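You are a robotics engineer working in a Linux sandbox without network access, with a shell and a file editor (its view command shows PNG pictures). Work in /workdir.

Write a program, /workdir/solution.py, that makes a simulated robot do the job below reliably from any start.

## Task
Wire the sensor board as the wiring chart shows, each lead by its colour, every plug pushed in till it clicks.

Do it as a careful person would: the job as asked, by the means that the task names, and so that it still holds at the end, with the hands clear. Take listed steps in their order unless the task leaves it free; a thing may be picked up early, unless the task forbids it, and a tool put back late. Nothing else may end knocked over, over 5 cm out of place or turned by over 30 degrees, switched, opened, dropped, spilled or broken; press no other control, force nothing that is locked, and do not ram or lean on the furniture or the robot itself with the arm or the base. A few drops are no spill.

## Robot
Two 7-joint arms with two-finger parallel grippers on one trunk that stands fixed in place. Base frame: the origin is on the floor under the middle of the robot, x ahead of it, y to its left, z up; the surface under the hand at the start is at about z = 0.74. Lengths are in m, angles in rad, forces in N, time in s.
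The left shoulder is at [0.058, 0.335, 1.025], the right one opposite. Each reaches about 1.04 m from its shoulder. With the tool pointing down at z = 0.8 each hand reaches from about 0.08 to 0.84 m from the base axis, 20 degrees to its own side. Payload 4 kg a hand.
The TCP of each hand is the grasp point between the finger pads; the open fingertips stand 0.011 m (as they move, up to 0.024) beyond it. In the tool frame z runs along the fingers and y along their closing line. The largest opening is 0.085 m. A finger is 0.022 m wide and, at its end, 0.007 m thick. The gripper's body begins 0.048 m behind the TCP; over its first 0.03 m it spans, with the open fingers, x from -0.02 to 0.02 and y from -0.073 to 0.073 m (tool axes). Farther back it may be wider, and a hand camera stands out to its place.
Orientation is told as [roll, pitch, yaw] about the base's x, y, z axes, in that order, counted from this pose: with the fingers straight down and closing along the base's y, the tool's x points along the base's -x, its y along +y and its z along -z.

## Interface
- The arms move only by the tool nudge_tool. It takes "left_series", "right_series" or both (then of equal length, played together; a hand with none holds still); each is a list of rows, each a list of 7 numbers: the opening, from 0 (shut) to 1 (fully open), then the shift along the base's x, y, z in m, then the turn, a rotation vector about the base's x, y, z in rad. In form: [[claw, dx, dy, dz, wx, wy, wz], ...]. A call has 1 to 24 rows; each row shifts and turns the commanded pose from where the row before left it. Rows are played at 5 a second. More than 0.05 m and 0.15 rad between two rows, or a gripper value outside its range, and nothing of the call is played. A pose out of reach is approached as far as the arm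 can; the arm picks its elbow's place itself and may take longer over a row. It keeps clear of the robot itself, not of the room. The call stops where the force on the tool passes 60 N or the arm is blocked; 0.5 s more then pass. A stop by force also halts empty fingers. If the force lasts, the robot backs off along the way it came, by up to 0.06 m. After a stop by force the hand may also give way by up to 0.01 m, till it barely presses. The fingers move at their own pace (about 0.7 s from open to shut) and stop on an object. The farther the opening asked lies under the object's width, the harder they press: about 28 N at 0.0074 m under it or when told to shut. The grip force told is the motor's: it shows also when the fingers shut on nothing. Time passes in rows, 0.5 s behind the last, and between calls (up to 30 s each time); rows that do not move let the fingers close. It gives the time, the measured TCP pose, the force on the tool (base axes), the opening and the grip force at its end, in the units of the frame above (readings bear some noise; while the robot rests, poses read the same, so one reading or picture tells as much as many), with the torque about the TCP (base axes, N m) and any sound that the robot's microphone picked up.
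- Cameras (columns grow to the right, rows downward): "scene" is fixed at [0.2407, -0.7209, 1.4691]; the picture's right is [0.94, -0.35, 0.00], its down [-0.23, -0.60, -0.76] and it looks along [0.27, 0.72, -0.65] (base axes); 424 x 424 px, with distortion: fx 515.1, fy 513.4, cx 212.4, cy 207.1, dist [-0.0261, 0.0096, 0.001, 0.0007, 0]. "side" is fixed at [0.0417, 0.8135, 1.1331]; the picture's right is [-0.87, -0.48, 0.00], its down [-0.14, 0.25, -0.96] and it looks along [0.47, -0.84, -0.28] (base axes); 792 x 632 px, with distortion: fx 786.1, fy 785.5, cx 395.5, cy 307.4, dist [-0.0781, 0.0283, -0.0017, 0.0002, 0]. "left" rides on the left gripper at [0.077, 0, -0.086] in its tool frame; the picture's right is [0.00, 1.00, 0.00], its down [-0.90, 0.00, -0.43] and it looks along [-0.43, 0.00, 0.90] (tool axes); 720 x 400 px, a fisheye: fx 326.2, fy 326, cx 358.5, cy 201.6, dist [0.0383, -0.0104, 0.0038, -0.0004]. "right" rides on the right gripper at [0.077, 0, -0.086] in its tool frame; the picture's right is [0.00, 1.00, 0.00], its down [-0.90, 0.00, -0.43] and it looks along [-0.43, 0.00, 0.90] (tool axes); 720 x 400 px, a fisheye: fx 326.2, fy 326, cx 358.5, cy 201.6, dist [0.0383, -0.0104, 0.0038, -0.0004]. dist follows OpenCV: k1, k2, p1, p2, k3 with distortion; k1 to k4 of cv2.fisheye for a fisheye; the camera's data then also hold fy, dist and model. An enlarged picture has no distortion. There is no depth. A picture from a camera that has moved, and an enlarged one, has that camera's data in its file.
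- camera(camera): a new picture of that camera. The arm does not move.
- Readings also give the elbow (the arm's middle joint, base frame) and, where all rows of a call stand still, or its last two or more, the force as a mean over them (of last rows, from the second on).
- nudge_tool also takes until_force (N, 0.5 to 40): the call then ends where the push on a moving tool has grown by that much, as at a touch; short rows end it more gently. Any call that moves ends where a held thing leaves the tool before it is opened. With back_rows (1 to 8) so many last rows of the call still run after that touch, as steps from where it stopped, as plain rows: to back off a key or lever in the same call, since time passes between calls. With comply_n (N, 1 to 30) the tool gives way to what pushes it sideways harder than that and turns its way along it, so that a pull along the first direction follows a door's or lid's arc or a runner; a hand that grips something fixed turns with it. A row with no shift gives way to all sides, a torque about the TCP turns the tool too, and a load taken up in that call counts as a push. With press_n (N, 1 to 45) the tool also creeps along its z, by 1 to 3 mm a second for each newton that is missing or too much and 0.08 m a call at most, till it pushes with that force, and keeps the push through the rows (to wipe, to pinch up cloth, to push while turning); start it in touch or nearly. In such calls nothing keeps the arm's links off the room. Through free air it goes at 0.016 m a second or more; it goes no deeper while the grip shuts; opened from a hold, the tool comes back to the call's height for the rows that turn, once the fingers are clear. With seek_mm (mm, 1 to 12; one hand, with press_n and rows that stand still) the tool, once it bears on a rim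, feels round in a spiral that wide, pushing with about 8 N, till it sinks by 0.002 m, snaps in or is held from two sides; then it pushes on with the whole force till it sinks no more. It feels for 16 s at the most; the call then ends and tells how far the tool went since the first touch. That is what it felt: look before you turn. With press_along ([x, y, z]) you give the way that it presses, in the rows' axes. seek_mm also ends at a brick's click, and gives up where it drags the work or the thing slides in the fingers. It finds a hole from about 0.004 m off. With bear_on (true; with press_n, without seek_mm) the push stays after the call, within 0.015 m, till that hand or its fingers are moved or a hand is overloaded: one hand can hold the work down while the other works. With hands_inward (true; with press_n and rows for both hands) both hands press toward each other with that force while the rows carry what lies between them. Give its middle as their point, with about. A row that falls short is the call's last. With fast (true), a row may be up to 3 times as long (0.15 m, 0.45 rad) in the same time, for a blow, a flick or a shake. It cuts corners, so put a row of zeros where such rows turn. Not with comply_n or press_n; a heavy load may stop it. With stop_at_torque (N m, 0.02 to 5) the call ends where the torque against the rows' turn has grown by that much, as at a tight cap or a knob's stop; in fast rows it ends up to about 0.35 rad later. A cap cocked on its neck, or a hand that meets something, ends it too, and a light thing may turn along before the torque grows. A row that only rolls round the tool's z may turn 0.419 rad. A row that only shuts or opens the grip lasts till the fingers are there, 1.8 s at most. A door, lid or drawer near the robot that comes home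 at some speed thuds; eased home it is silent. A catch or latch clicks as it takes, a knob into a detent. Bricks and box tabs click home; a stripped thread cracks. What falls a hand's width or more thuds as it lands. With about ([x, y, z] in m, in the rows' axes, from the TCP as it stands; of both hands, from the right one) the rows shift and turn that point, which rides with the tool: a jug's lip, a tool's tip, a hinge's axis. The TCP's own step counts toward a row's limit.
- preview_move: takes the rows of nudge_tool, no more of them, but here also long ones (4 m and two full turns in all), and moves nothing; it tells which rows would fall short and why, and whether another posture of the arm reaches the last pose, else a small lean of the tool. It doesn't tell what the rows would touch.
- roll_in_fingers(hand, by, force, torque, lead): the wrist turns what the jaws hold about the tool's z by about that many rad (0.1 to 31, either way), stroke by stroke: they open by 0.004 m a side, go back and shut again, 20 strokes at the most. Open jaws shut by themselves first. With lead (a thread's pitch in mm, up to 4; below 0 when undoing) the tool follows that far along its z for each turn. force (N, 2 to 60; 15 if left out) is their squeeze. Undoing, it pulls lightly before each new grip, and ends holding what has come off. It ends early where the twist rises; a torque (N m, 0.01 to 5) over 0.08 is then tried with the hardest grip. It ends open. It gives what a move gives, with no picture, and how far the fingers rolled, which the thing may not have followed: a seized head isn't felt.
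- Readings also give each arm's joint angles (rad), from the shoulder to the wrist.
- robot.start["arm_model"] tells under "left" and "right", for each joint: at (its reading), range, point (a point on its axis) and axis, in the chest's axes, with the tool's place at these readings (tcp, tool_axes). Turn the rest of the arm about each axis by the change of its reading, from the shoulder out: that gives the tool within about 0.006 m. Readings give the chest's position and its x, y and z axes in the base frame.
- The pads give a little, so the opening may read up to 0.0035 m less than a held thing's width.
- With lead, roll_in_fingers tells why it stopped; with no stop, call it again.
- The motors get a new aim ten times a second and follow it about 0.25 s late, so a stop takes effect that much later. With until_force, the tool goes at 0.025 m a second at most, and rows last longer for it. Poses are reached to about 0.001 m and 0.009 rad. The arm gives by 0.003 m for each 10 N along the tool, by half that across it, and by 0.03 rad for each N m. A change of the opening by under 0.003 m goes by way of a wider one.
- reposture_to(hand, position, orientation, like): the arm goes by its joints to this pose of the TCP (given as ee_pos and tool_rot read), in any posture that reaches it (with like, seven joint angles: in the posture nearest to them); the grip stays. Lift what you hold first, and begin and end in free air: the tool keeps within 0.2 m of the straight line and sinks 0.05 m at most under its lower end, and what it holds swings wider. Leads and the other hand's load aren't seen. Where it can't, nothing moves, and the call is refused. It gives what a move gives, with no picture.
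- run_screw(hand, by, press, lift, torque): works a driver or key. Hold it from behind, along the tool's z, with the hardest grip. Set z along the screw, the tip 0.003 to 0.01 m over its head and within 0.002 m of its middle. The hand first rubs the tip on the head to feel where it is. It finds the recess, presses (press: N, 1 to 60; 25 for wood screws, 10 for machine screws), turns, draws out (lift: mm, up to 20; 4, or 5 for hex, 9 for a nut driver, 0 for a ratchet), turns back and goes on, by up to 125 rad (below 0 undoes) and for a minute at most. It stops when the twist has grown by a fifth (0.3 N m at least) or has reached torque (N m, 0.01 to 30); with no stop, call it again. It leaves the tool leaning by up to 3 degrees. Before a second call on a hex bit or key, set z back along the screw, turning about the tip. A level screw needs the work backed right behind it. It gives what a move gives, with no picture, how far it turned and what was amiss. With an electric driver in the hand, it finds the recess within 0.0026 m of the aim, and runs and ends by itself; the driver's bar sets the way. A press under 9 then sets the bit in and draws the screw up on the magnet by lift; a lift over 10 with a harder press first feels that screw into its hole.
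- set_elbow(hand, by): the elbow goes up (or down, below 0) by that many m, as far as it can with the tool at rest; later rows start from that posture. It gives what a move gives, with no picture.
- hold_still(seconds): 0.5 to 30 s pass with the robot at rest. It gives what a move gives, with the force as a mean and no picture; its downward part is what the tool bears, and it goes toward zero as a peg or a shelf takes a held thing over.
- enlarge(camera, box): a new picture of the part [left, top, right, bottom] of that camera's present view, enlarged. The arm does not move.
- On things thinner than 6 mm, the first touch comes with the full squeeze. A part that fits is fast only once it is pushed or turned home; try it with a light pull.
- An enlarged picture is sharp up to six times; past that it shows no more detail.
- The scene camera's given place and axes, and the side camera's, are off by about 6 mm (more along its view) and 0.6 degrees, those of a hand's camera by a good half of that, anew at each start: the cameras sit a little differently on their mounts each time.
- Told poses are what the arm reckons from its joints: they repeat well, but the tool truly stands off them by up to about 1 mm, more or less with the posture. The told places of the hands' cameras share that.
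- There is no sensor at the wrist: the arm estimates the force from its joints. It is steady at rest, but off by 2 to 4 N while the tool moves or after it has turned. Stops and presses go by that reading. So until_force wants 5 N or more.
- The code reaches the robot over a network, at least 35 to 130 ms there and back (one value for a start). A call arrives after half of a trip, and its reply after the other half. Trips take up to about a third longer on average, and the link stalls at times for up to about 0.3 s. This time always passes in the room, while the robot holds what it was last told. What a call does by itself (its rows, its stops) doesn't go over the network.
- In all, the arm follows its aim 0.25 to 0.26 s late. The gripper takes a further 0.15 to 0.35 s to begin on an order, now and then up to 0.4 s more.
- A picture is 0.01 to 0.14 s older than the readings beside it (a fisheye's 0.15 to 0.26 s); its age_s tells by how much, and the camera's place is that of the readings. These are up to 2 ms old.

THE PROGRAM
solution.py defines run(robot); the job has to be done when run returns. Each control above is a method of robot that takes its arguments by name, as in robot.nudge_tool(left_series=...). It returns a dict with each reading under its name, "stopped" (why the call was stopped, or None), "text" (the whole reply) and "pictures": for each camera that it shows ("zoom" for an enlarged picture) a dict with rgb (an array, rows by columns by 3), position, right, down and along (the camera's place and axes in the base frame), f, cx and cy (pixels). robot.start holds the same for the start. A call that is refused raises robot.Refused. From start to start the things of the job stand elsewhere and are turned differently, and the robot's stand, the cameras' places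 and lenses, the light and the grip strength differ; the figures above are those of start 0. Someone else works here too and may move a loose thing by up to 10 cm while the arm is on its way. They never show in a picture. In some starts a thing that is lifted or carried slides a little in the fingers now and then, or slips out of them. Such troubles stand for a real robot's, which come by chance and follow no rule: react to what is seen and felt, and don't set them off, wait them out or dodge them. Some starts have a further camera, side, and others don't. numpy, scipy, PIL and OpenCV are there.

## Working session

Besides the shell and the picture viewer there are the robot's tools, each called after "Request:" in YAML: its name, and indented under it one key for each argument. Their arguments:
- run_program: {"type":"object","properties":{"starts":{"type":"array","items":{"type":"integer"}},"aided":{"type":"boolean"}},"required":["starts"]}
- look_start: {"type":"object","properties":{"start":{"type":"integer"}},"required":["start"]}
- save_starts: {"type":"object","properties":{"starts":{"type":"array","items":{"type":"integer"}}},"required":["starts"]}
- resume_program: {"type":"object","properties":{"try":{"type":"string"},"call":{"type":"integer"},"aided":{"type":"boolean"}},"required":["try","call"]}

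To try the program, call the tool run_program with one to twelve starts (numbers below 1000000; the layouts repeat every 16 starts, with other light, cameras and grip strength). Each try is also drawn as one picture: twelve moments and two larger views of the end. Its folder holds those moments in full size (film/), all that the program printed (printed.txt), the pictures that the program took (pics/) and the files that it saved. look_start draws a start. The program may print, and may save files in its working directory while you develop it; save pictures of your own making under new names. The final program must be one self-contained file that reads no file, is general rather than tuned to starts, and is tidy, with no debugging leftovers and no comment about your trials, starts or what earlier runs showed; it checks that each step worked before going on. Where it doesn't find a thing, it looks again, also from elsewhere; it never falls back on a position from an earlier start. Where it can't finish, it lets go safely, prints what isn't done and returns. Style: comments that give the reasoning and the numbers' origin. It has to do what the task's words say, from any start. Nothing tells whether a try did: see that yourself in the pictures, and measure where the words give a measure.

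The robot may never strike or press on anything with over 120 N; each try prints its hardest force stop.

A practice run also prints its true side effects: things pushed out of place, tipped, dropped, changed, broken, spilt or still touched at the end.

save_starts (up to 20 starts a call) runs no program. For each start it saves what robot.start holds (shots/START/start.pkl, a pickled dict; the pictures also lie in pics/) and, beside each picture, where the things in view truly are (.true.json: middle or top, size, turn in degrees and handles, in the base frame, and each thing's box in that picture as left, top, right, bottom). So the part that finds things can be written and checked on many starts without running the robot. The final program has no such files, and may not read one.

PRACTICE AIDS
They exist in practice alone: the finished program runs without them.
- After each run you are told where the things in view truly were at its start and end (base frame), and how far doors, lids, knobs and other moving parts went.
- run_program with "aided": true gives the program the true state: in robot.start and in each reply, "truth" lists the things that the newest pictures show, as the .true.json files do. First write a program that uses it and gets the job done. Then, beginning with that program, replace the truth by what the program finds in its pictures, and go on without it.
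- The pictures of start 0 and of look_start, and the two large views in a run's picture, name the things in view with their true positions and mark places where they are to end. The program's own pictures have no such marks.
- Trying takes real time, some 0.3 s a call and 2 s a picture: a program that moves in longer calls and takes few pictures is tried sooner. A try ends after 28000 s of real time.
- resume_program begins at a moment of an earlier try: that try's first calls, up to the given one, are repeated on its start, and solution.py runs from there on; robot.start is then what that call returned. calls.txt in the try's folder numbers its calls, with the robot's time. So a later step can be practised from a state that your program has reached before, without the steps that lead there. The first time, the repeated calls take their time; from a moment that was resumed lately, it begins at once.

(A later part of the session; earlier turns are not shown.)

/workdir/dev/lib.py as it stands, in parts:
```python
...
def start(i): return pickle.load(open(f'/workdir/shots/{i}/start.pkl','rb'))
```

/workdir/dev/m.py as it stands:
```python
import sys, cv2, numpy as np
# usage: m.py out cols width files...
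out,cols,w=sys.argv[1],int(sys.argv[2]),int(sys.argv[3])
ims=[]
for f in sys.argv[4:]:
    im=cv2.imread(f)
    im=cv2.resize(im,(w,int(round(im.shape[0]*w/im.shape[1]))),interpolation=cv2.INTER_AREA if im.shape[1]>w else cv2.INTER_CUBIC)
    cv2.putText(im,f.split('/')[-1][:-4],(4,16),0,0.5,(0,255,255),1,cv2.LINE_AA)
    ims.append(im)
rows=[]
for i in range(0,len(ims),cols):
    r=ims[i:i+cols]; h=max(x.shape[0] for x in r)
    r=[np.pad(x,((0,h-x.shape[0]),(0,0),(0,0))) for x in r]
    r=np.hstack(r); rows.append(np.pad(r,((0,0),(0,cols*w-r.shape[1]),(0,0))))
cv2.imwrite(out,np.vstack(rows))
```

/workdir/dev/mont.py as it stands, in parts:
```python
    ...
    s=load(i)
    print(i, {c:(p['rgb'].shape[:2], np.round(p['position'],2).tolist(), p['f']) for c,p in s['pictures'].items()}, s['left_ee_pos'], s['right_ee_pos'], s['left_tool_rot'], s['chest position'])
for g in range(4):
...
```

View /workdir/tmp/a.png

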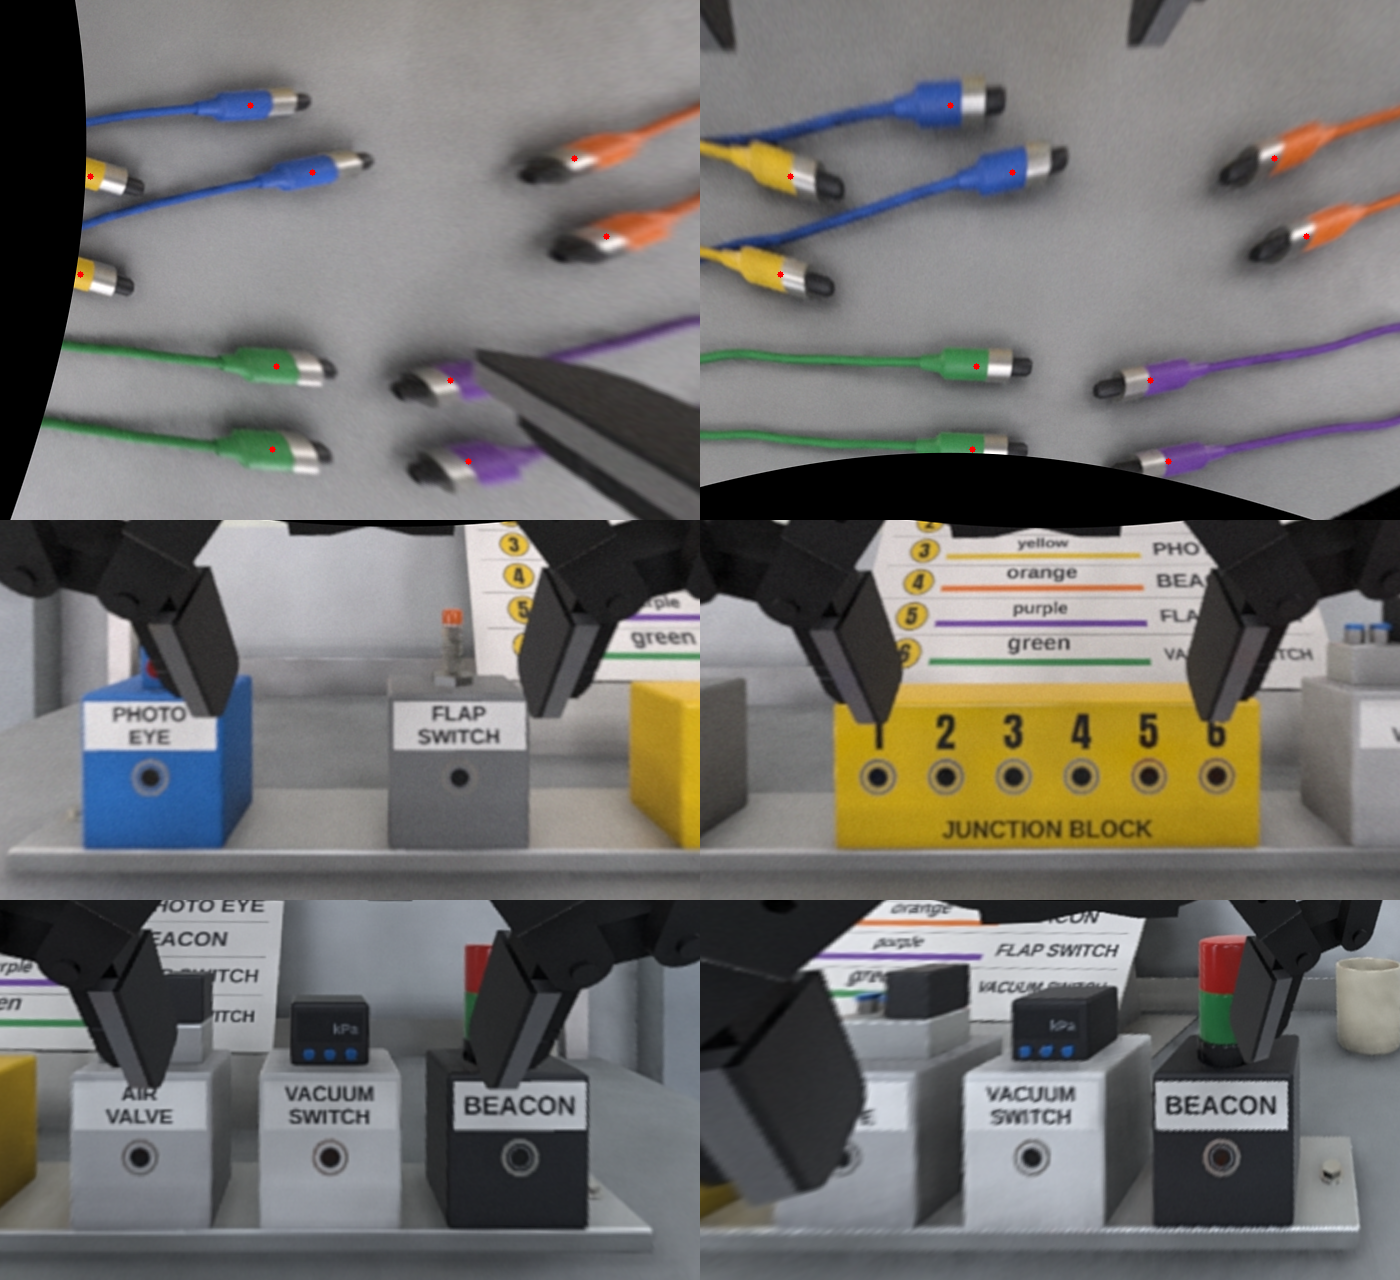

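```bash
cd /workdir; cat > solution.py <<'E'
import numpy as np, time, pickle
from scipy.spatial.transform import Rotation as Rot
R0=np.diag([-1.,1,-1])
def rpy(r): return Rot.from_euler('xyz',r).as_matrix()@R0
class B:
    def __init__(s,robot): s.r=robot; s.last=robot.start; s.claw={'left':1.,'right':1.}
    def pose(s,h): return np.array(s.last[h+'_ee_pos']), rpy(s.last[h+'_tool_rot'])
    def show(s,h,tag):
        r=s.last
        extra=[l for l in r['text'].split('\n') if not l.startswith(('time','left_','right_','chest'))]
        print(tag,h,r[h+'_ee_pos'],r[h+'_tool_rot'],'F',r[h+'_ft_force'],'op',r[h+'_opening'],r[h+'_finger_force'],'q',np.round(r[h+'_joint angles'],2).tolist(),'t',r['time'],extra)
    def move(s,h,p,R,claw=None,step=0.045,n=None,**kw):
        p0,Ra=s.pose(h)
        if claw is not None: s.claw[h]=claw
        d=np.array(p)-p0; w=Rot.from_matrix(R@Ra.T).as_rotvec()
        n=n or int(max(1,np.ceil(np.linalg.norm(d)/step),np.ceil(np.linalg.norm(w)/0.14)))
        row=[s.claw[h]]+list(d/n)+list(w/n)
        s.last=s.r.nudge_tool(**{h+'_series':[row]*n},**kw)
        s.show(h,'move')
        return s.last
    def rows(s,h,rows,**kw):
        s.last=s.r.nudge_tool(**{h+'_series':rows},**kw); s.show(h,'rows'); return s.last
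SOCK={1:0.086,2:0.052,3:0.018,4:-0.016,5:-0.050,6:-0.084,'flap':0.221,'photo':0.376,'air':-0.189,'vac':-0.284,'bea':-0.379}
TILT=0.19
def run(robot):
    t0=time.time()
    b=B(robot)
    for h,sg in (('left',1),('right',-1)):
        b.last=robot.reposture_to(hand=h,position=[0.42,0.3*sg,1.15],orientation=[0,0,0],like=[-0.88,0.5,-1.62,1.38,-2.63,-1.75,-0.63]); b.show(h,'flip')
    def do(h,c,yaw,key,step=False):
        d=np.array([np.cos(yaw),np.sin(yaw),0]); R=rpy([0,-TILT,yaw])
        G=np.array(c)-0.007*d; G[2]=0.7475
        k=0.019
        b.move(h,G-k*R[:,2]+[0,0,0.06],R,claw=0.35)
        robot.camera(camera=h)
        b.move(h,G-k*R[:,2]+[0,0,0.006],R,step=0.02)
        b.move(h,G-k*R[:,2]-[0,0,0.006],R,until_force=6)
        p,_=b.pose(h)
        b.move(h,p+[0,0,0.002],R)
        robot.camera(camera=h)
        b.claw[h]=0; b.rows(h,[[0,0,0,0,0,0,0]]*2)
        p,R=b.pose(h); tip=R.T@(G+0.0345*d-p); print('tip in tool',tip)
        robot.enlarge(camera=h,box=[300,200,420,320])
        b.move(h,p+[0,0,0.08],R,step=0.02)
        R=rpy([0,-TILT,0]); S=np.array([0.5604,SOCK[key],0.7905])
        b.move(h,S-R@tip+[-0.04,0,0.04],R,step=0.03)
        b.move(h,S-R@tip+[-0.008,0,0.0],R,step=0.02)
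        robot.camera(camera=h); robot.enlarge(camera=h,box=[300,200,420,320])
        r=robot.camera(camera='side'); print([(t['name'],t['centre'],t.get('tilt')) for t in r['truth'] if 'plug' in t['name']])
        if step:
            b.rows(h,[[0,0.008,0,0,0,0,0]])
            for i in range(12):
                r=b.rows(h,[[0,0.002,0,0,0,0,0]])
                if r[h+'_ft_force'][0]<-40: break
            print(r['text'])
        else:
            r=b.rows(h,[[0,0.004,0,0,0,0,0]]*8,until_force=30)
        robot.enlarge(camera=h,box=[300,200,420,320])
        robot.enlarge(camera='side',box=[280,280,440,420])
        b.claw[h]=0.3; b.rows(h,[[0.3,0,0,0,0,0,0]]*2)
        p,R=b.pose(h); b.move(h,p-0.1*R[:,2],R,step=0.02)
        robot.camera(camera=h); robot.camera(camera='side')
        print('real',time.time()-t0)
    do('right',[0.421,-0.067,0.747],np.radians(111),4,True)
    r=robot.camera(camera='side')
    T=[t for t in r['truth'] if t['name']=='orange plug' and t['centre'][2]<0.76][0]; print(T)
    a=np.radians(T['yaw']-90)
    do('right',T['centre'],a,'bea')
E
```

```text
(no output)
```

Request:
run_program:
  starts: [0]
  aided: true

```text
start 0: the program ran to its end; ended at 83 s after 57 calls; force stops 0; side effects: sensor orange lead a does not stay where it was left; picture: runs/004_start0/film.png
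truly, at the start (base frame, m): yellow lead middle [0.434, 0.34, 0.743]; yellow plug middle [0.363, 0.18, 0.748], turned -178.0 degrees; yellow plug middle [0.412, 0.175, 0.748], turned -160.0 degrees; purple lead middle [0.323, -0.176, 0.743]; purple plug middle [0.269, -0.014, 0.747], turned -169.0 degrees; purple plug middle [0.31, -0.005, 0.747], turned -169.0 degrees; blue lead middle [0.386, 0.241, 0.745]; blue plug middle [0.414, 0.064, 0.747], turned 12.0 degrees; blue plug middle [0.447, 0.095, 0.747], turned 4.0 degrees; green lead middle [0.305, 0.252, 0.743]; green plug middle [0.275, 0.084, 0.747], turned 177.0 degrees; green plug middle [0.317, 0.082, 0.747], turned 177.0 degrees; orange lead middle [0.464, -0.233, 0.743]; orange plug middle [0.382, -0.083, 0.747], turned -159.0 degrees; orange plug middle [0.421, -0.067, 0.747], turned -159.0 degrees; wiring chart middle [0.805, -0.035, 0.903], turned -92.0 degrees
truly, at the end (base frame, m): yellow lead middle [0.434, 0.34, 0.743]; yellow plug middle [0.363, 0.18, 0.748], turned -178.0 degrees; yellow plug middle [0.412, 0.175, 0.748], turned -160.0 degrees; purple lead middle [0.323, -0.176, 0.743]; purple plug middle [0.269, -0.014, 0.747], turned -169.0 degrees; purple plug middle [0.31, -0.005, 0.747], turned -169.0 degrees; blue lead middle [0.386, 0.241, 0.745]; blue plug middle [0.414, 0.064, 0.747], turned 12.0 degrees; blue plug middle [0.447, 0.095, 0.747], turned 4.0 degrees; green lead middle [0.305, 0.252, 0.743]; green plug middle [0.275, 0.084, 0.747], turned 177.0 degrees; green plug middle [0.317, 0.082, 0.747], turned 177.0 degrees; orange lead middle [0.473, -0.239, 0.756]; orange plug middle [0.412, -0.491, 0.758], turned 128.0 degrees; orange plug middle [0.543, -0.017, 0.79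], turned 84.0 degrees; mug middle [0.82, -0.5, 0.787], turned -50.0 degrees
 commanded pose now lies on the row's line, as far along as the tool got"]
move right [0.3506, -0.0143, 0.7676] [0.002, -0.194, -1.639] F [0.1, 0.1, -0.9] op 0.0295 0.2 q [0.6, 0.84, -0.48, 1.74, -2.56, -0.9, -3.04] t 68.5 ["right joints allow a turn about the tool's z of: [0.349, -6.283]"]
rows right [0.3504, -0.0142, 0.7676] [0.002, -0.194, -1.639] F [0.1, -0.2, -0.9] op 0.0149 28.3 q [0.6, 0.84, -0.48, 1.74, -2.56, -0.9, -3.04] t 70.1 ["right joints allow a turn about the tool's z of: [0.349, -6.283]"]
tip in tool [-0.03370862  0.00023848  0.02710756]
move right [0.3506, -0.0147, 0.8475] [0.0, -0.194, -1.639] F [0.0, 0.2, -1.0] op 0.0149 27.7 q [0.56, 0.7, -0.54, 1.68, -2.65, -1.08, -2.95] t 71.7 ["right joints allow a turn about the tool's z of: [0.349, -6.283]"]
move right [0.482, -0.3791, 0.8516] [-0.002, -0.19, -0.003] F [-0.6, 1.6, 2.9] op 0.0149 27.9 q [-0.9, 0.79, -1.19, 2.04, -2.05, -0.86, -0.89] t 74.9 ["right joints allow a turn about the tool's z of: [2.967, -4.189]"]
move right [0.5123, -0.3784, 0.8092] [-0.002, -0.187, -0.002] F [-5.0, 2.2, 3.6] op 0.0149 28.0 q [-0.79, 0.89, -1.07, 1.98, -1.95, -0.82, -0.93] t 76.2 ["right joints allow a turn about the tool's z of: [2.967, -4.014]"]
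[('yellow plug', [0.363, 0.18, 0.748], 90), ('yellow plug', [0.412, 0.175, 0.748], 89), ('purple plug', [0.269, -0.014, 0.747], 90), ('purple plug', [0.31, -0.005, 0.747], 90), ('blue plug', [0.414, 0.064, 0.747], 90), ('blue plug', [0.447, 0.095, 0.747], 90), ('green plug', [0.275, 0.084, 0.747], 90), ('green plug', [0.317, 0.082, 0.747], 90), ('orange plug', [0.523, -0.378, 0.789], 89), ('orange plug', [0.543, -0.017, 0.79], 90)]
rows right [0.5254, -0.3767, 0.8029] [0.005, -0.147, 0.002] F [-4.8, 1.2, 0.0] op 0.0143 28.2 q [-0.77, 0.94, -1.07, 1.9, -2.0, -0.88, -0.87] t 79.0 ["right joints allow a turn about the tool's z of: [2.967, -4.014]", "stopped in row 8 (right hand): the force on the tool changed by as much as was asked; the commanded pose now lies on the row's line, as far along as the tool got"]
rows right [0.5255, -0.3764, 0.8031] [0.003, -0.145, 0.002] F [-0.2, -1.1, -1.1] op 0.0257 0.1 q [-0.76, 0.94, -1.07, 1.89, -2.0, -0.88, -0.87] t 81.2 ["right joints allow a turn about the tool's z of: [2.967, -4.014]"]
move right [0.5128, -0.3772, 0.9038] [0.0, -0.155, 0.004] F [0.6, -0.2, -1.4] op 0.0257 0.0 q [-0.88, 0.78, -1.26, 1.83, -2.22, -1.05, -0.71] t 82.9 ["right joints allow a turn about the tool's z of: [2.967, -4.014]"]
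real 129.21093344688416
```

```bash
cd /workdir; sed -e 's/"right joints allow[^"]*"//' runs/004_start0/printed.txt | cut -c1-420 | head -64 | grep -v -E '^(left_|chest|right_)';  python3 dev/m.py tmp/a.png 4 450 $(ls runs/004_start0/pics/*.png | grep -v 000_)
```

```text
flip left [0.4202, 0.3003, 1.1499] [0.005, -0.002, 0.004] F [0.2, 0.1, -1.2] op 0.0853 0.0 q [-0.88, 0.48, -1.58, 1.38, -2.65, -1.75, -0.62] t 18.5 []
flip right [0.4204, -0.3001, 1.1496] [-0.002, 0.002, -0.002] F [0.2, 0.5, -0.1] op 0.0853 0.0 q [-0.87, 0.48, -1.58, 1.38, -2.66, -1.75, -0.62] t 31.3 []
move right [0.4239, -0.0768, 0.8264] [0.003, -0.188, 1.941] F [-2.0, 0.3, 4.5] op 0.0295 0.0 q [-0.26, 1.22, -1.5, 1.84, -1.97, -1.24, 0.42] t 34.9 []
move right [0.4248, -0.0772, 0.772] [0.0, -0.195, 1.941] F [-0.7, -2.0, 5.3] op 0.0295 0.0 q [-0.25, 1.31, -1.41, 1.87, -1.86, -1.16, 0.39] t 36.3 []
move right [0.4249, -0.0774, 0.7652] [-0.002, -0.194, 1.932] F [0.4, 1.3, 0.3] op 0.0295 0.2 q [-0.25, 1.31, -1.39, 1.88, -1.84, -1.14, 0.37] t 37.7 [, "stopped in row 1 (right hand): the force on the tool changed by as much as was asked; the commanded pose now lies on the row's line, as far along as the tool got"]
move right [0.4248, -0.0774, 0.7674] [-0.002, -0.194, 1.941] F [1.0, 1.3, -1.5] op 0.0295 0.1 q [-0.25, 1.31, -1.4, 1.88, -1.85, -1.15, 0.39] t 38.5 []
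rows right [0.4249, -0.0774, 0.7674] [0.005, -0.187, 1.939] F [1.2, 0.4, -1.3] op 0.0149 27.5 q [-0.24, 1.31, -1.39, 1.87, -1.86, -1.16, 0.39] t 40.1 []
tip in tool [-0.03423397 -0.00028475  0.02672943]
move right [0.425, -0.0772, 0.8473] [0.0, -0.187, 1.939] F [-0.3, 0.5, -3.3] op 0.0149 28.1 q [-0.26, 1.18, -1.52, 1.82, -2.02, -1.26, 0.44] t 41.7 []
move right [0.4825, -0.0159, 0.8501] [-0.004, -0.197, 0.002] F [-0.1, 0.2, -6.0] op 0.0149 27.5 q [0.13, 0.9, -1.04, 1.66, -2.06, -1.09, -1.53] t 45.1 []
move right [0.5131, -0.0155, 0.8098] [0.0, -0.188, 0.002] F [0.9, 1.7, -5.4] op 0.0149 27.7 q [0.14, 0.99, -0.99, 1.6, -2.01, -1.05, -1.49] t 46.3 []
[('yellow plug', [0.363, 0.18, 0.748], 90), ('yellow plug', [0.412, 0.175, 0.748], 89), ('purple plug', [0.269, -0.014, 0.747], 90), ('purple plug', [0.31, -0.005, 0.747], 90), ('blue plug', [0.414, 0.064, 0.747], 90), ('blue plug', [0.447, 0.095, 0.747], 90), ('green plug', [0.275, 0.084, 0.747], 90), ('green plug', [0.317, 0.082, 0.747], 90), ('orange plug', [0.35, -0.025, 0.748], 90), ('orange plug', [0.523, -0.01
rows right [0.5218, -0.0157, 0.8101] [0.0, -0.187, 0.002] F [0.5, 1.6, -5.0] op 0.0149 27.8 q [0.13, 1.0, -0.99, 1.57, -2.01, -1.06, -1.46] t 47.6 []
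rows right [0.5231, -0.0156, 0.8097] [0.0, -0.187, 0.002] F [0.2, 1.7, -5.0] op 0.0149 28.0 q [0.13, 1.0, -0.98, 1.57, -2.01, -1.06, -1.46] t 48.5 []
rows right [0.5248, -0.017, 0.8097] [-0.004, -0.187, -0.002] F [-1.7, -0.7, -5.3] op 0.0149 28.0 q [0.13, 1.0, -0.98, 1.56, -2.02, -1.06, -1.45] t 49.3 []
rows right [0.5268, -0.017, 0.8099] [-0.005, -0.185, -0.002] F [-3.8, -2.4, -5.2] op 0.0149 27.8 q [0.13, 1.01, -0.98, 1.55, -2.02, -1.07, -1.45] t 50.1 []
rows right [0.5279, -0.017, 0.8099] [-0.004, -0.183, -0.003] F [-5.5, -3.1, -6.2] op 0.0149 27.9 q [0.13, 1.02, -1.0, 1.55, -2.01, -1.08, -1.45] t 50.9 []
rows right [0.528, -0.017, 0.8099] [-0.004, -0.181, -0.003] F [-7.1, -3.9, -5.0] op 0.0149 27.4 q [0.13, 1.02, -1.0, 1.54, -2.01, -1.08, -1.45] t 51.8 []
rows right [0.5285, -0.017, 0.81] [-0.003, -0.179, -0.002] F [-8.9, -3.6, -5.2] op 0.0149 28.0 q [0.13, 1.02, -1.0, 1.54, -2.01, -1.08, -1.44] t 52.6 []
rows right [0.5299, -0.0171, 0.81] [-0.004, -0.178, -0.002] F [-12.9, -5.1, -3.8] op 0.0149 27.6 q [0.13, 1.02, -1.0, 1.53, -2.02, -1.09, -1.44] t 53.4 []
rows right [0.533, -0.017, 0.81] [-0.002, -0.18, -0.002] F [-9.9, -3.5, -4.9] op 0.0149 27.9 q [0.12, 1.03, -1.0, 1.53, -2.01, -1.09, -1.43] t 54.3 [, 'heard: snap']
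rows right [0.5339, -0.0171, 0.8101] [-0.006, -0.178, -0.003] F [-12.0, -5.5, -3.5] op 0.0149 28.1 q [0.13, 1.03, -1.0, 1.52, -2.02, -1.09, -1.42] t 55.1 []
rows right [0.534, -0.0171, 0.8102] [-0.005, -0.175, 0.0] F [-15.7, -5.1, -3.1] op 0.0149 28.1 q [0.13, 1.03, -1.0, 1.52, -2.02, -1.09, -1.42] t 55.9 []
rows right [0.5341, -0.017, 0.8102] [-0.009, -0.169, 0.002] F [-19.3, -5.8, -2.0] op 0.0149 27.8 q [0.13, 1.03, -1.0, 1.51, -2.02, -1.1, -1.41] t 56.8 []
rows right [0.5343, -0.017, 0.8102] [-0.01, -0.166, 0.001] F [-21.2, -6.9, -1.2] op 0.0149 27.6 q [0.13, 1.03, -1.0, 1.5, -2.03, -1.11, -1.4] t 57.6 []
time: 57.6
right joints allow a turn about the tool's z of: [2.269, -4.538]
rows right [0.5342, -0.0171, 0.8103] [-0.01, -0.166, 0.001] F [0.0, 1.4, -6.9] op 0.0257 0.0 q [0.13, 1.03, -1.0, 1.51, -2.03, -1.1, -1.4] t 59.8 []
move right [0.5287, -0.014, 0.9093] [0.003, -0.185, -0.001] F [-1.0, 1.7, -6.5] op 0.0257 0.0 q [0.1, 0.89, -1.1, 1.44, -2.15, -1.25, -1.32] t 61.6 []
real 81.1984965801239
{'name': 'orange plug', 'centre': [0.35, -0.025, 0.748], 'size': [0.015, 0.015, 0.055], 'yaw': -4.0, 'tilt': 90, 'foot_top_z': [0.74, 0.755]}
move right [0.3519, -0.0141, 0.8262] [0.004, -0.194, -1.642] F [3.0, 1.1, -8.5] op 0.0295 0.0 q [0.5, 0.78, -0.66, 1.7, -2.53, -1.07, -3.06] t 65.1 []
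move right [0.35, -0.0143, 0.7716] [-0.007, -0.185, -1.639] F [1.7, 0.6, -8.4] op 0.0295 0.0 q [0.57, 0.84, -0.52, 1.74, -2.53, -0.92, -3.05] t 66.4 []
move right [0.3503, -0.0144, 0.7653] [0.004, -0.185, -1.641] F [-0.5, 1.0, 1.0] op 0.0295 0.0 q [0.58, 0.85, -0.51, 1.74, -2.52, -0.9, -3.07] t 67.7 [, "stopped in row 1 (right hand): the force on the tool changed by as much as was asked; the commanded pose now lies on the row's line, as far along as the tool got"]
move right [0.3506, -0.0143, 0.7676] [0.002, -0.194, -1.639] F [0.1, 0.1, -0.9] op 0.0295 0.2 q [0.6, 0.84, -0.48, 1.74, -2.56, -0.9, -3.04] t 68.5 []
rows right [0.3504, -0.0142, 0.7676] [0.002, -0.194, -1.639] F [0.1, -0.2, -0.9] op 0.0149 28.3 q [0.6, 0.84, -0.48, 1.74, -2.56, -0.9, -3.04] t 70.1 []
tip in tool [-0.03370862  0.00023848  0.02710756]
move right [0.3506, -0.0147, 0.8475] [0.0, -0.194, -1.639] F [0.0, 0.2, -1.0] op 0.0149 27.7 q [0.56, 0.7, -0.54, 1.68, -2.65, -1.08, -2.95] t 71.7 []
move right [0.482, -0.3791, 0.8516] [-0.002, -0.19, -0.003] F [-0.6, 1.6, 2.9] op 0.0149 27.9 q [-0.9, 0.79, -1.19, 2.04, -2.05, -0.86, -0.89] t 74.9 []
move right [0.5123, -0.3784, 0.8092] [-0.002, -0.187, -0.002] F [-5.0, 2.2, 3.6] op 0.0149 28.0 q [-0.79, 0.89, -1.07, 1.98, -1.95, -0.82, -0.93] t 76.2 []
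[('yellow plug', [0.363, 0.18, 0.748], 90), ('yellow plug', [0.412, 0.175, 0.748], 89), ('purple plug', [0.269, -0.014, 0.747], 90), ('purple plug', [0.31, -0.005, 0.747], 90), ('blue plug', [0.414, 0.064, 0.747], 90), ('blue plug', [0.447, 0.095, 0.747], 90), ('green plug', [0.275, 0.084, 0.747], 90), ('green plug', [0.317, 0.082, 0.747], 90), ('orange plug', [0.523, -0.378, 0.789], 89), ('orange plug', [0.543, -0.0
rows right [0.5254, -0.3767, 0.8029] [0.005, -0.147, 0.002] F [-4.8, 1.2, 0.0] op 0.0143 28.2 q [-0.77, 0.94, -1.07, 1.9, -2.0, -0.88, -0.87] t 79.0 [, "stopped in row 8 (right hand): the force on the tool changed by as much as was asked; the commanded pose now lies on the row's line, as far along as the tool got"]
rows right [0.5255, -0.3764, 0.8031] [0.003, -0.145, 0.002] F [-0.2, -1.1, -1.1] op 0.0257 0.1 q [-0.76, 0.94, -1.07, 1.89, -2.0, -0.88, -0.87] t 81.2 []
move right [0.5128, -0.3772, 0.9038] [0.0, -0.155, 0.004] F [0.6, -0.2, -1.4] op 0.0257 0.0 q [-0.88, 0.78, -1.26, 1.83, -2.22, -1.05, -0.71] t 82.9 []
real 129.21093344688416
```

View /workdir/tmp/a.png

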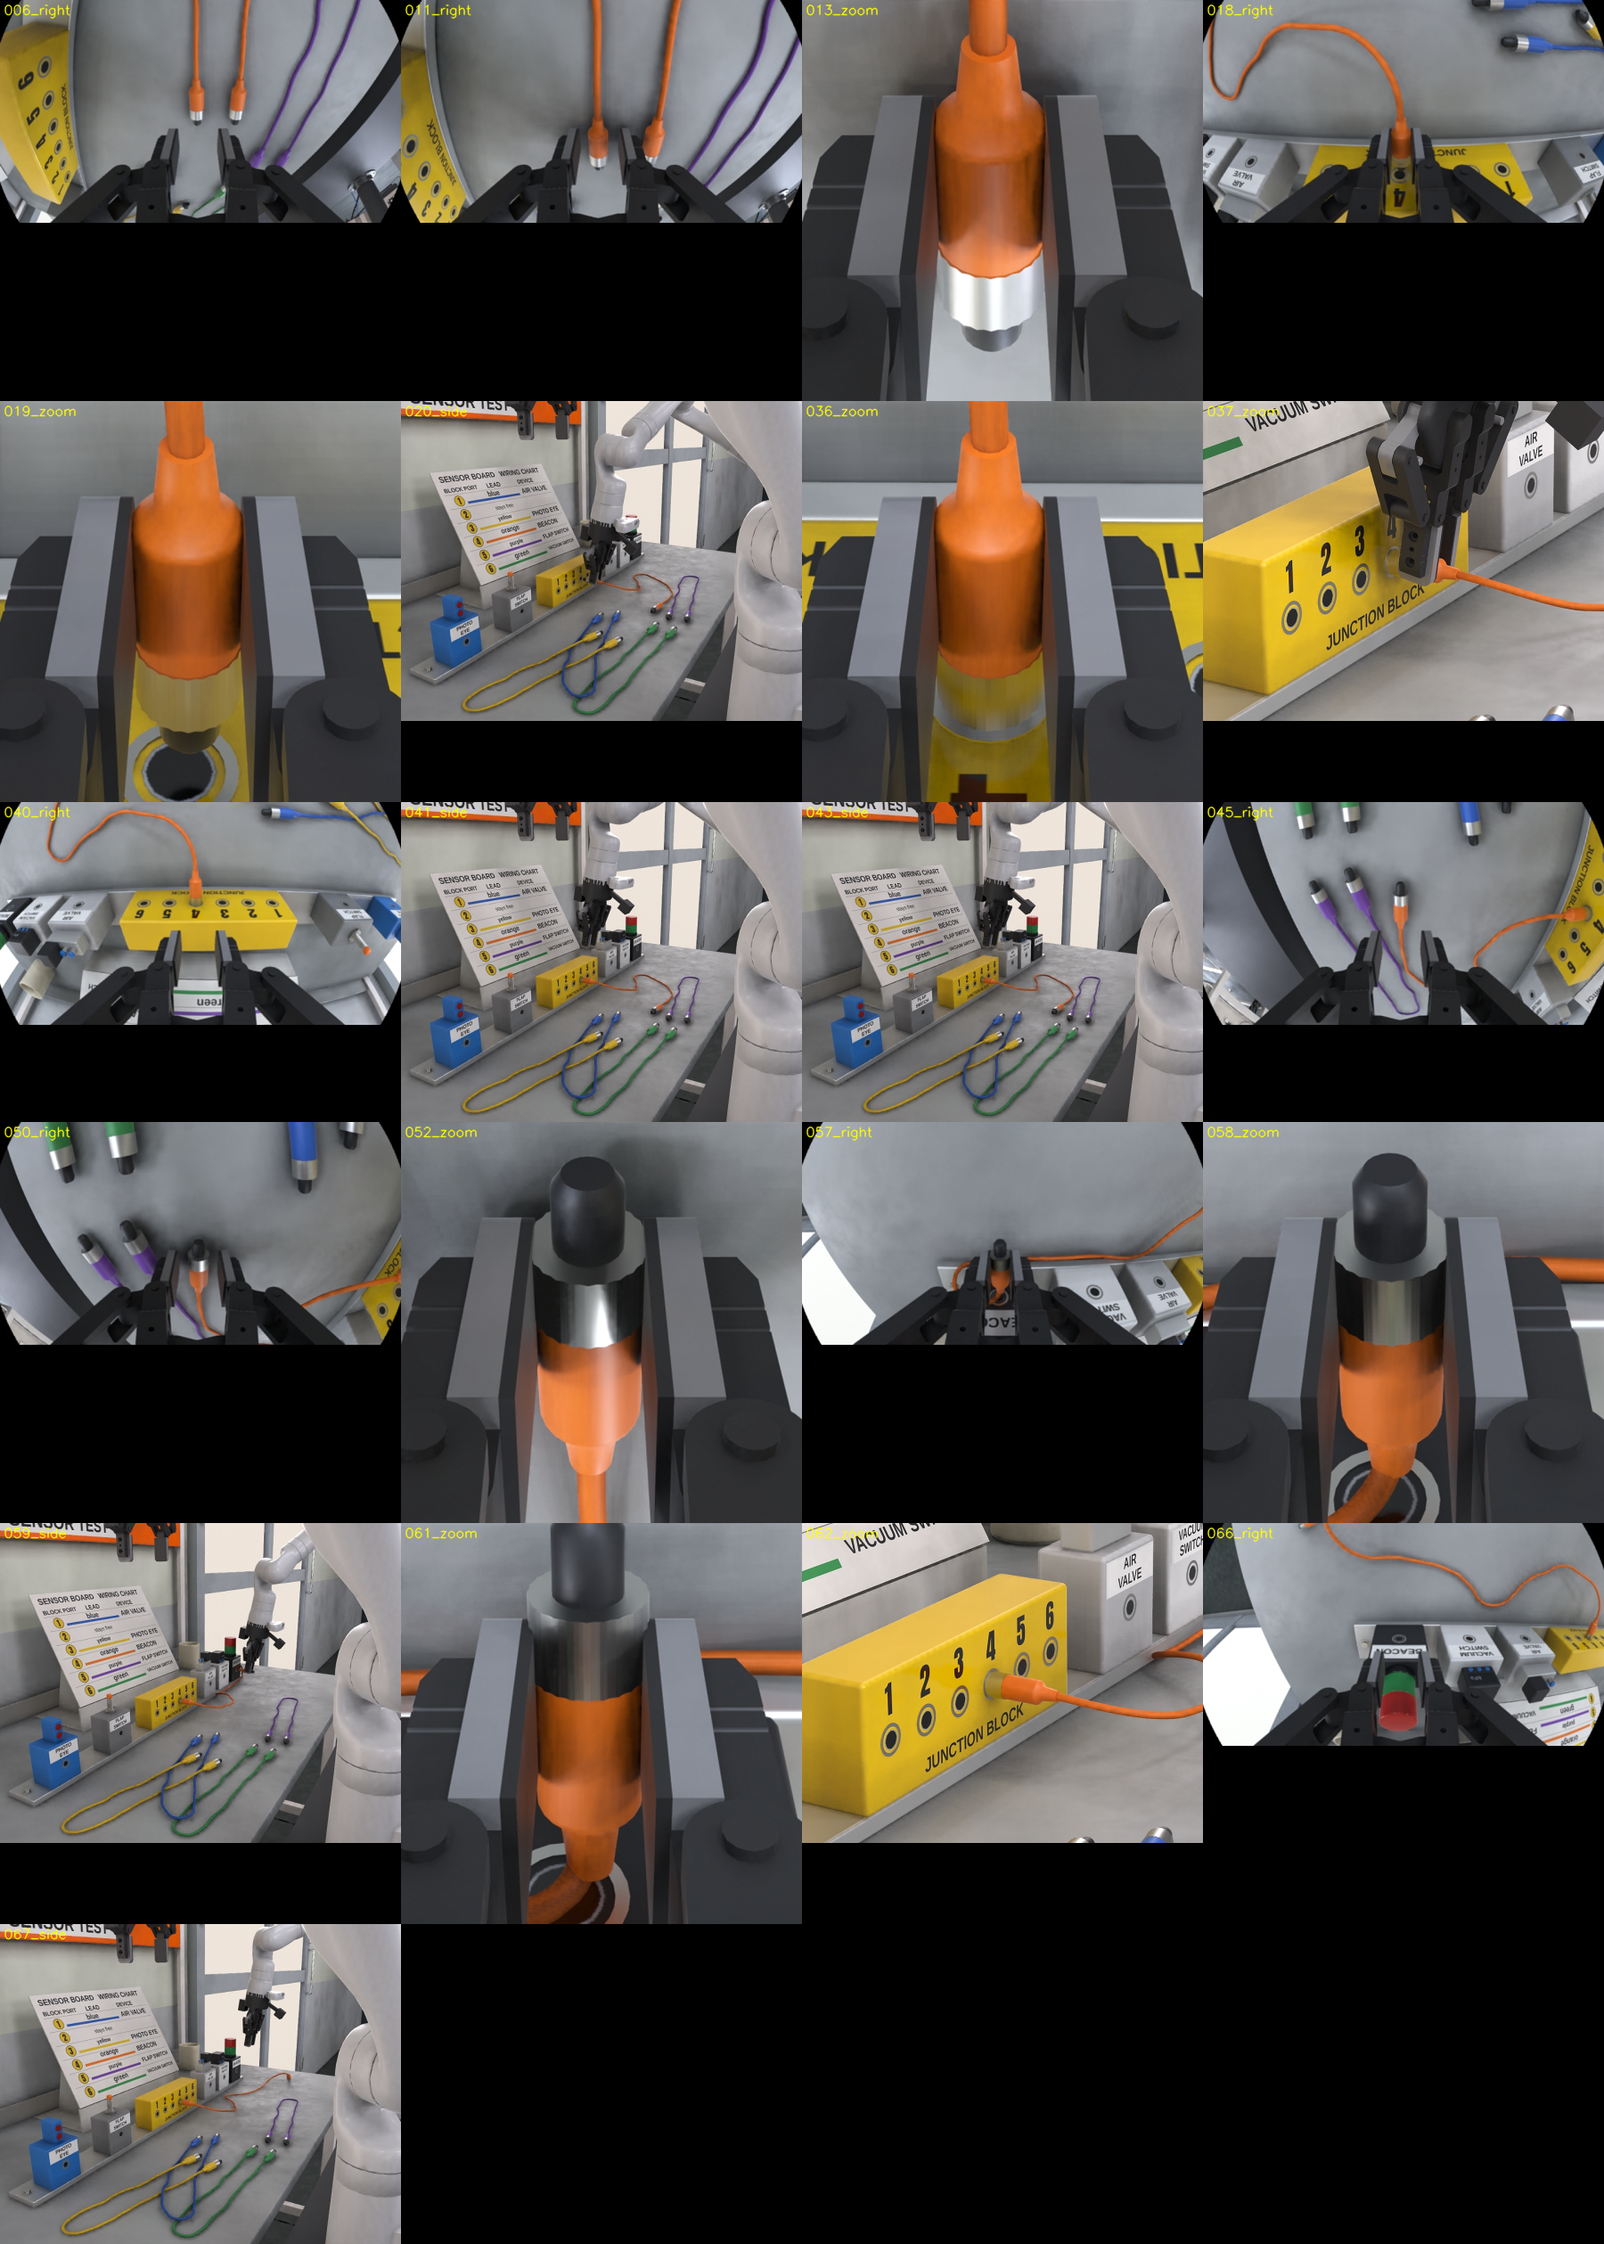

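Request:
save_starts:
  starts: [16,17,18,19,20,21,22,23,24,25,26,27,28,29,30,31,32,33,47,63]

```text
shots/16: start.pkl, pics/000_scene.true.json, pics/000_right.true.json, pics/000_left.true.json, pics/000_side.true.json
shots/17: start.pkl, pics/000_scene.true.json, pics/000_right.true.json, pics/000_left.true.json, pics/000_side.true.json
shots/18: start.pkl, pics/000_scene.true.json, pics/000_right.true.json, pics/000_left.true.json, pics/000_side.true.json
shots/19: start.pkl, pics/000_scene.true.json, pics/000_right.true.json, pics/000_left.true.json, pics/000_side.true.json
shots/20: start.pkl, pics/000_scene.true.json, pics/000_right.true.json, pics/000_left.true.json, pics/000_side.true.json
shots/21: start.pkl, pics/000_scene.true.json, pics/000_right.true.json, pics/000_left.true.json, pics/000_side.true.json
shots/22: start.pkl, pics/000_scene.true.json, pics/000_right.true.json, pics/000_left.true.json, pics/000_side.true.json
shots/23: start.pkl, pics/000_scene.true.json, pics/000_right.true.json, pics/000_left.true.json, pics/000_side.true.json
shots/24: start.pkl, pics/000_scene.true.json, pics/000_right.true.json, pics/000_left.true.json, pics/000_side.true.json
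shots/25: start.pkl, pics/000_scene.true.json, pics/000_right.true.json, pics/000_left.true.json, pics/000_side.true.json
shots/26: start.pkl, pics/000_scene.true.json, pics/000_right.true.json, pics/000_left.true.json, pics/000_side.true.json
shots/27: start.pkl, pics/000_scene.true.json, pics/000_right.true.json, pics/000_left.true.json, pics/000_side.true.json
shots/28: start.pkl, pics/000_scene.true.json, pics/000_right.true.json, pics/000_left.true.json, pics/000_side.true.json
shots/29: start.pkl, pics/000_scene.true.json, pics/000_right.true.json, pics/000_left.true.json, pics/000_side.true.json
shots/30: start.pkl, pics/000_scene.true.json, pics/000_right.true.json, pics/000_left.true.json, pics/000_side.true.json
shots/31: start.pkl, pics/000_scene.true.json, pics/000_right.true.json, pics/000_left.true.json, pics/000_side.true.json
shots/32: start.pkl, pics/000_scene.true.json, pics/000_right.true.json, pics/000_left.true.json, pics/000_side.true.json
shots/33: start.pkl, pics/000_scene.true.json, pics/000_right.true.json, pics/000_left.true.json, pics/000_side.true.json
shots/47: start.pkl, pics/000_scene.true.json, pics/000_right.true.json, pics/000_left.true.json, pics/000_side.true.json
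shots/63: start.pkl, pics/000_scene.true.json, pics/000_right.true.json, pics/000_left.true.json, pics/000_side.true.json
```

```bash
cd /workdir; cat > tmp/t.py <<'E'
import sys,os; sys.path.insert(0,'dev')
from lib import *
ims=[]
for i in (0,4,5,17,22,29):
    s=start(i); p=s['pictures']['right']['rgb']
    ims.append(cv2.resize(np.hstack([p[235:345,185:280],p[235:345,440:535]]),None,fx=3,fy=3,interpolation=cv2.INTER_CUBIC))
a=np.vstack([np.hstack(ims[:3]),np.hstack(ims[3:])])
b=np.hstack([cv2.resize(start(i)['pictures']['left']['rgb'],(855,475),interpolation=cv2.INTER_CUBIC) for i in (1,15)])
cv2.imwrite('tmp/a.png',np.vstack([a,b])[...,::-1])
for i in sorted(map(int,os.listdir('shots'))):
    s=start(i); p=s['pictures']['left']; print(i,list(s['pictures']),p['f'],p['cx'],p['cy'],p['rgb'].shape,s['left_opening'],end=' | ')
E
python3 tmp/t.py
```

```text
0 ['scene', 'right', 'left', 'side'] 326.2 358.5 201.6 (400, 720, 3) 0.0853 | 1 ['scene', 'right', 'left', 'side'] 326.2 358.5 201.6 (400, 720, 3) 0.0851 | 2 ['scene', 'right', 'left', 'side'] 326.2 358.5 201.6 (400, 720, 3) 0.0851 | 3 ['scene', 'right', 'left', 'side'] 326.2 358.5 201.6 (400, 720, 3) 0.0853 | 4 ['scene', 'right', 'left', 'side'] 326.2 358.5 201.6 (400, 720, 3) 0.0853 | 5 ['scene', 'right', 'left', 'side'] 326.2 358.5 201.6 (400, 720, 3) 0.0853 | 6 ['scene', 'right', 'left', 'side'] 326.2 358.5 201.6 (400, 720, 3) 0.0851 | 7 ['scene', 'right', 'left', 'side'] 326.2 358.5 201.6 (400, 720, 3) 0.0853 | 8 ['scene', 'right', 'left', 'side'] 326.2 358.5 201.6 (400, 720, 3) 0.0851 | 9 ['scene', 'right', 'left', 'side'] 326.2 358.5 201.6 (400, 720, 3) 0.0852 | 10 ['scene', 'right', 'left', 'side'] 326.2 358.5 201.6 (400, 720, 3) 0.0851 | 11 ['scene', 'right', 'left', 'side'] 326.2 358.5 201.6 (400, 720, 3)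 0.0851 | 12 ['scene', 'right', 'left', 'side'] 326.2 358.5 201.6 (400, 720, 3) 0.0853 | 13 ['scene', 'right', 'left', 'side'] 326.2 358.5 201.6 (400, 720, 3) 0.0853 | 14 ['scene', 'right', 'left', 'side'] 326.2 358.5 201.6 (400, 720, 3) 0.0853 | 15 ['scene', 'right', 'left', 'side'] 326.2 358.5 201.6 (400, 720, 3) 0.0851 | 16 ['scene', 'right', 'left', 'side'] 326.2 358.5 201.6 (400, 720, 3) 0.0853 | 17 ['scene', 'right', 'left', 'side'] 326.2 358.5 201.6 (400, 720, 3) 0.0853 | 18 ['scene', 'right', 'left', 'side'] 326.2 358.5 201.6 (400, 720, 3) 0.0851 | 19 ['scene', 'right', 'left', 'side'] 326.2 358.5 201.6 (400, 720, 3) 0.0853 | 20 ['scene', 'right', 'left', 'side'] 326.2 358.5 201.6 (400, 720, 3) 0.0851 | 21 ['scene', 'right', 'left', 'side'] 326.2 358.5 201.6 (400, 720, 3) 0.0853 | 22 ['scene', 'right', 'left', 'side'] 326.2 358.5 201.6 (400, 720, 3) 0.0851 | 23 ['scene', 'right', 'left', 'side'] 326.2 358.5 201.6 (400, 720, 3) 0.0851 | 24 ['scene', 'right', 'left', 'side'] 326.2 358.5 201.6 (400, 720, 3) 0.085 | 25 ['scene', 'right', 'left', 'side'] 326.2 358.5 201.6 (400, 720, 3) 0.0852 | 26 ['scene', 'right', 'left', 'side'] 326.2 358.5 201.6 (400, 720, 3) 0.0852 | 27 ['scene', 'right', 'left', 'side'] 326.2 358.5 201.6 (400, 720, 3) 0.0853 | 28 ['scene', 'right', 'left', 'side'] 326.2 358.5 201.6 (400, 720, 3) 0.0851 | 29 ['scene', 'right', 'left', 'side'] 326.2 358.5 201.6 (400, 720, 3) 0.0853 | 30 ['scene', 'right', 'left', 'side'] 326.2 358.5 201.6 (400, 720, 3) 0.0851 | 31 ['scene', 'right', 'left', 'side'] 326.2 358.5 201.6 (400, 720, 3) 0.0852 | 32 ['scene', 'right', 'left', 'side'] 326.2 358.5 201.6 (400, 720, 3) 0.0851 | 33 ['scene', 'right', 'left', 'side'] 326.2 358.5 201.6 (400, 720, 3) 0.085 | 47 ['scene', 'right', 'left', 'side'] 326.2 358.5 201.6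 (400, 720, 3) 0.0852 | 63 ['scene', 'right', 'left', 'side'] 326.2 358.5 201.6 (400, 720, 3) 0.0851 | 
```

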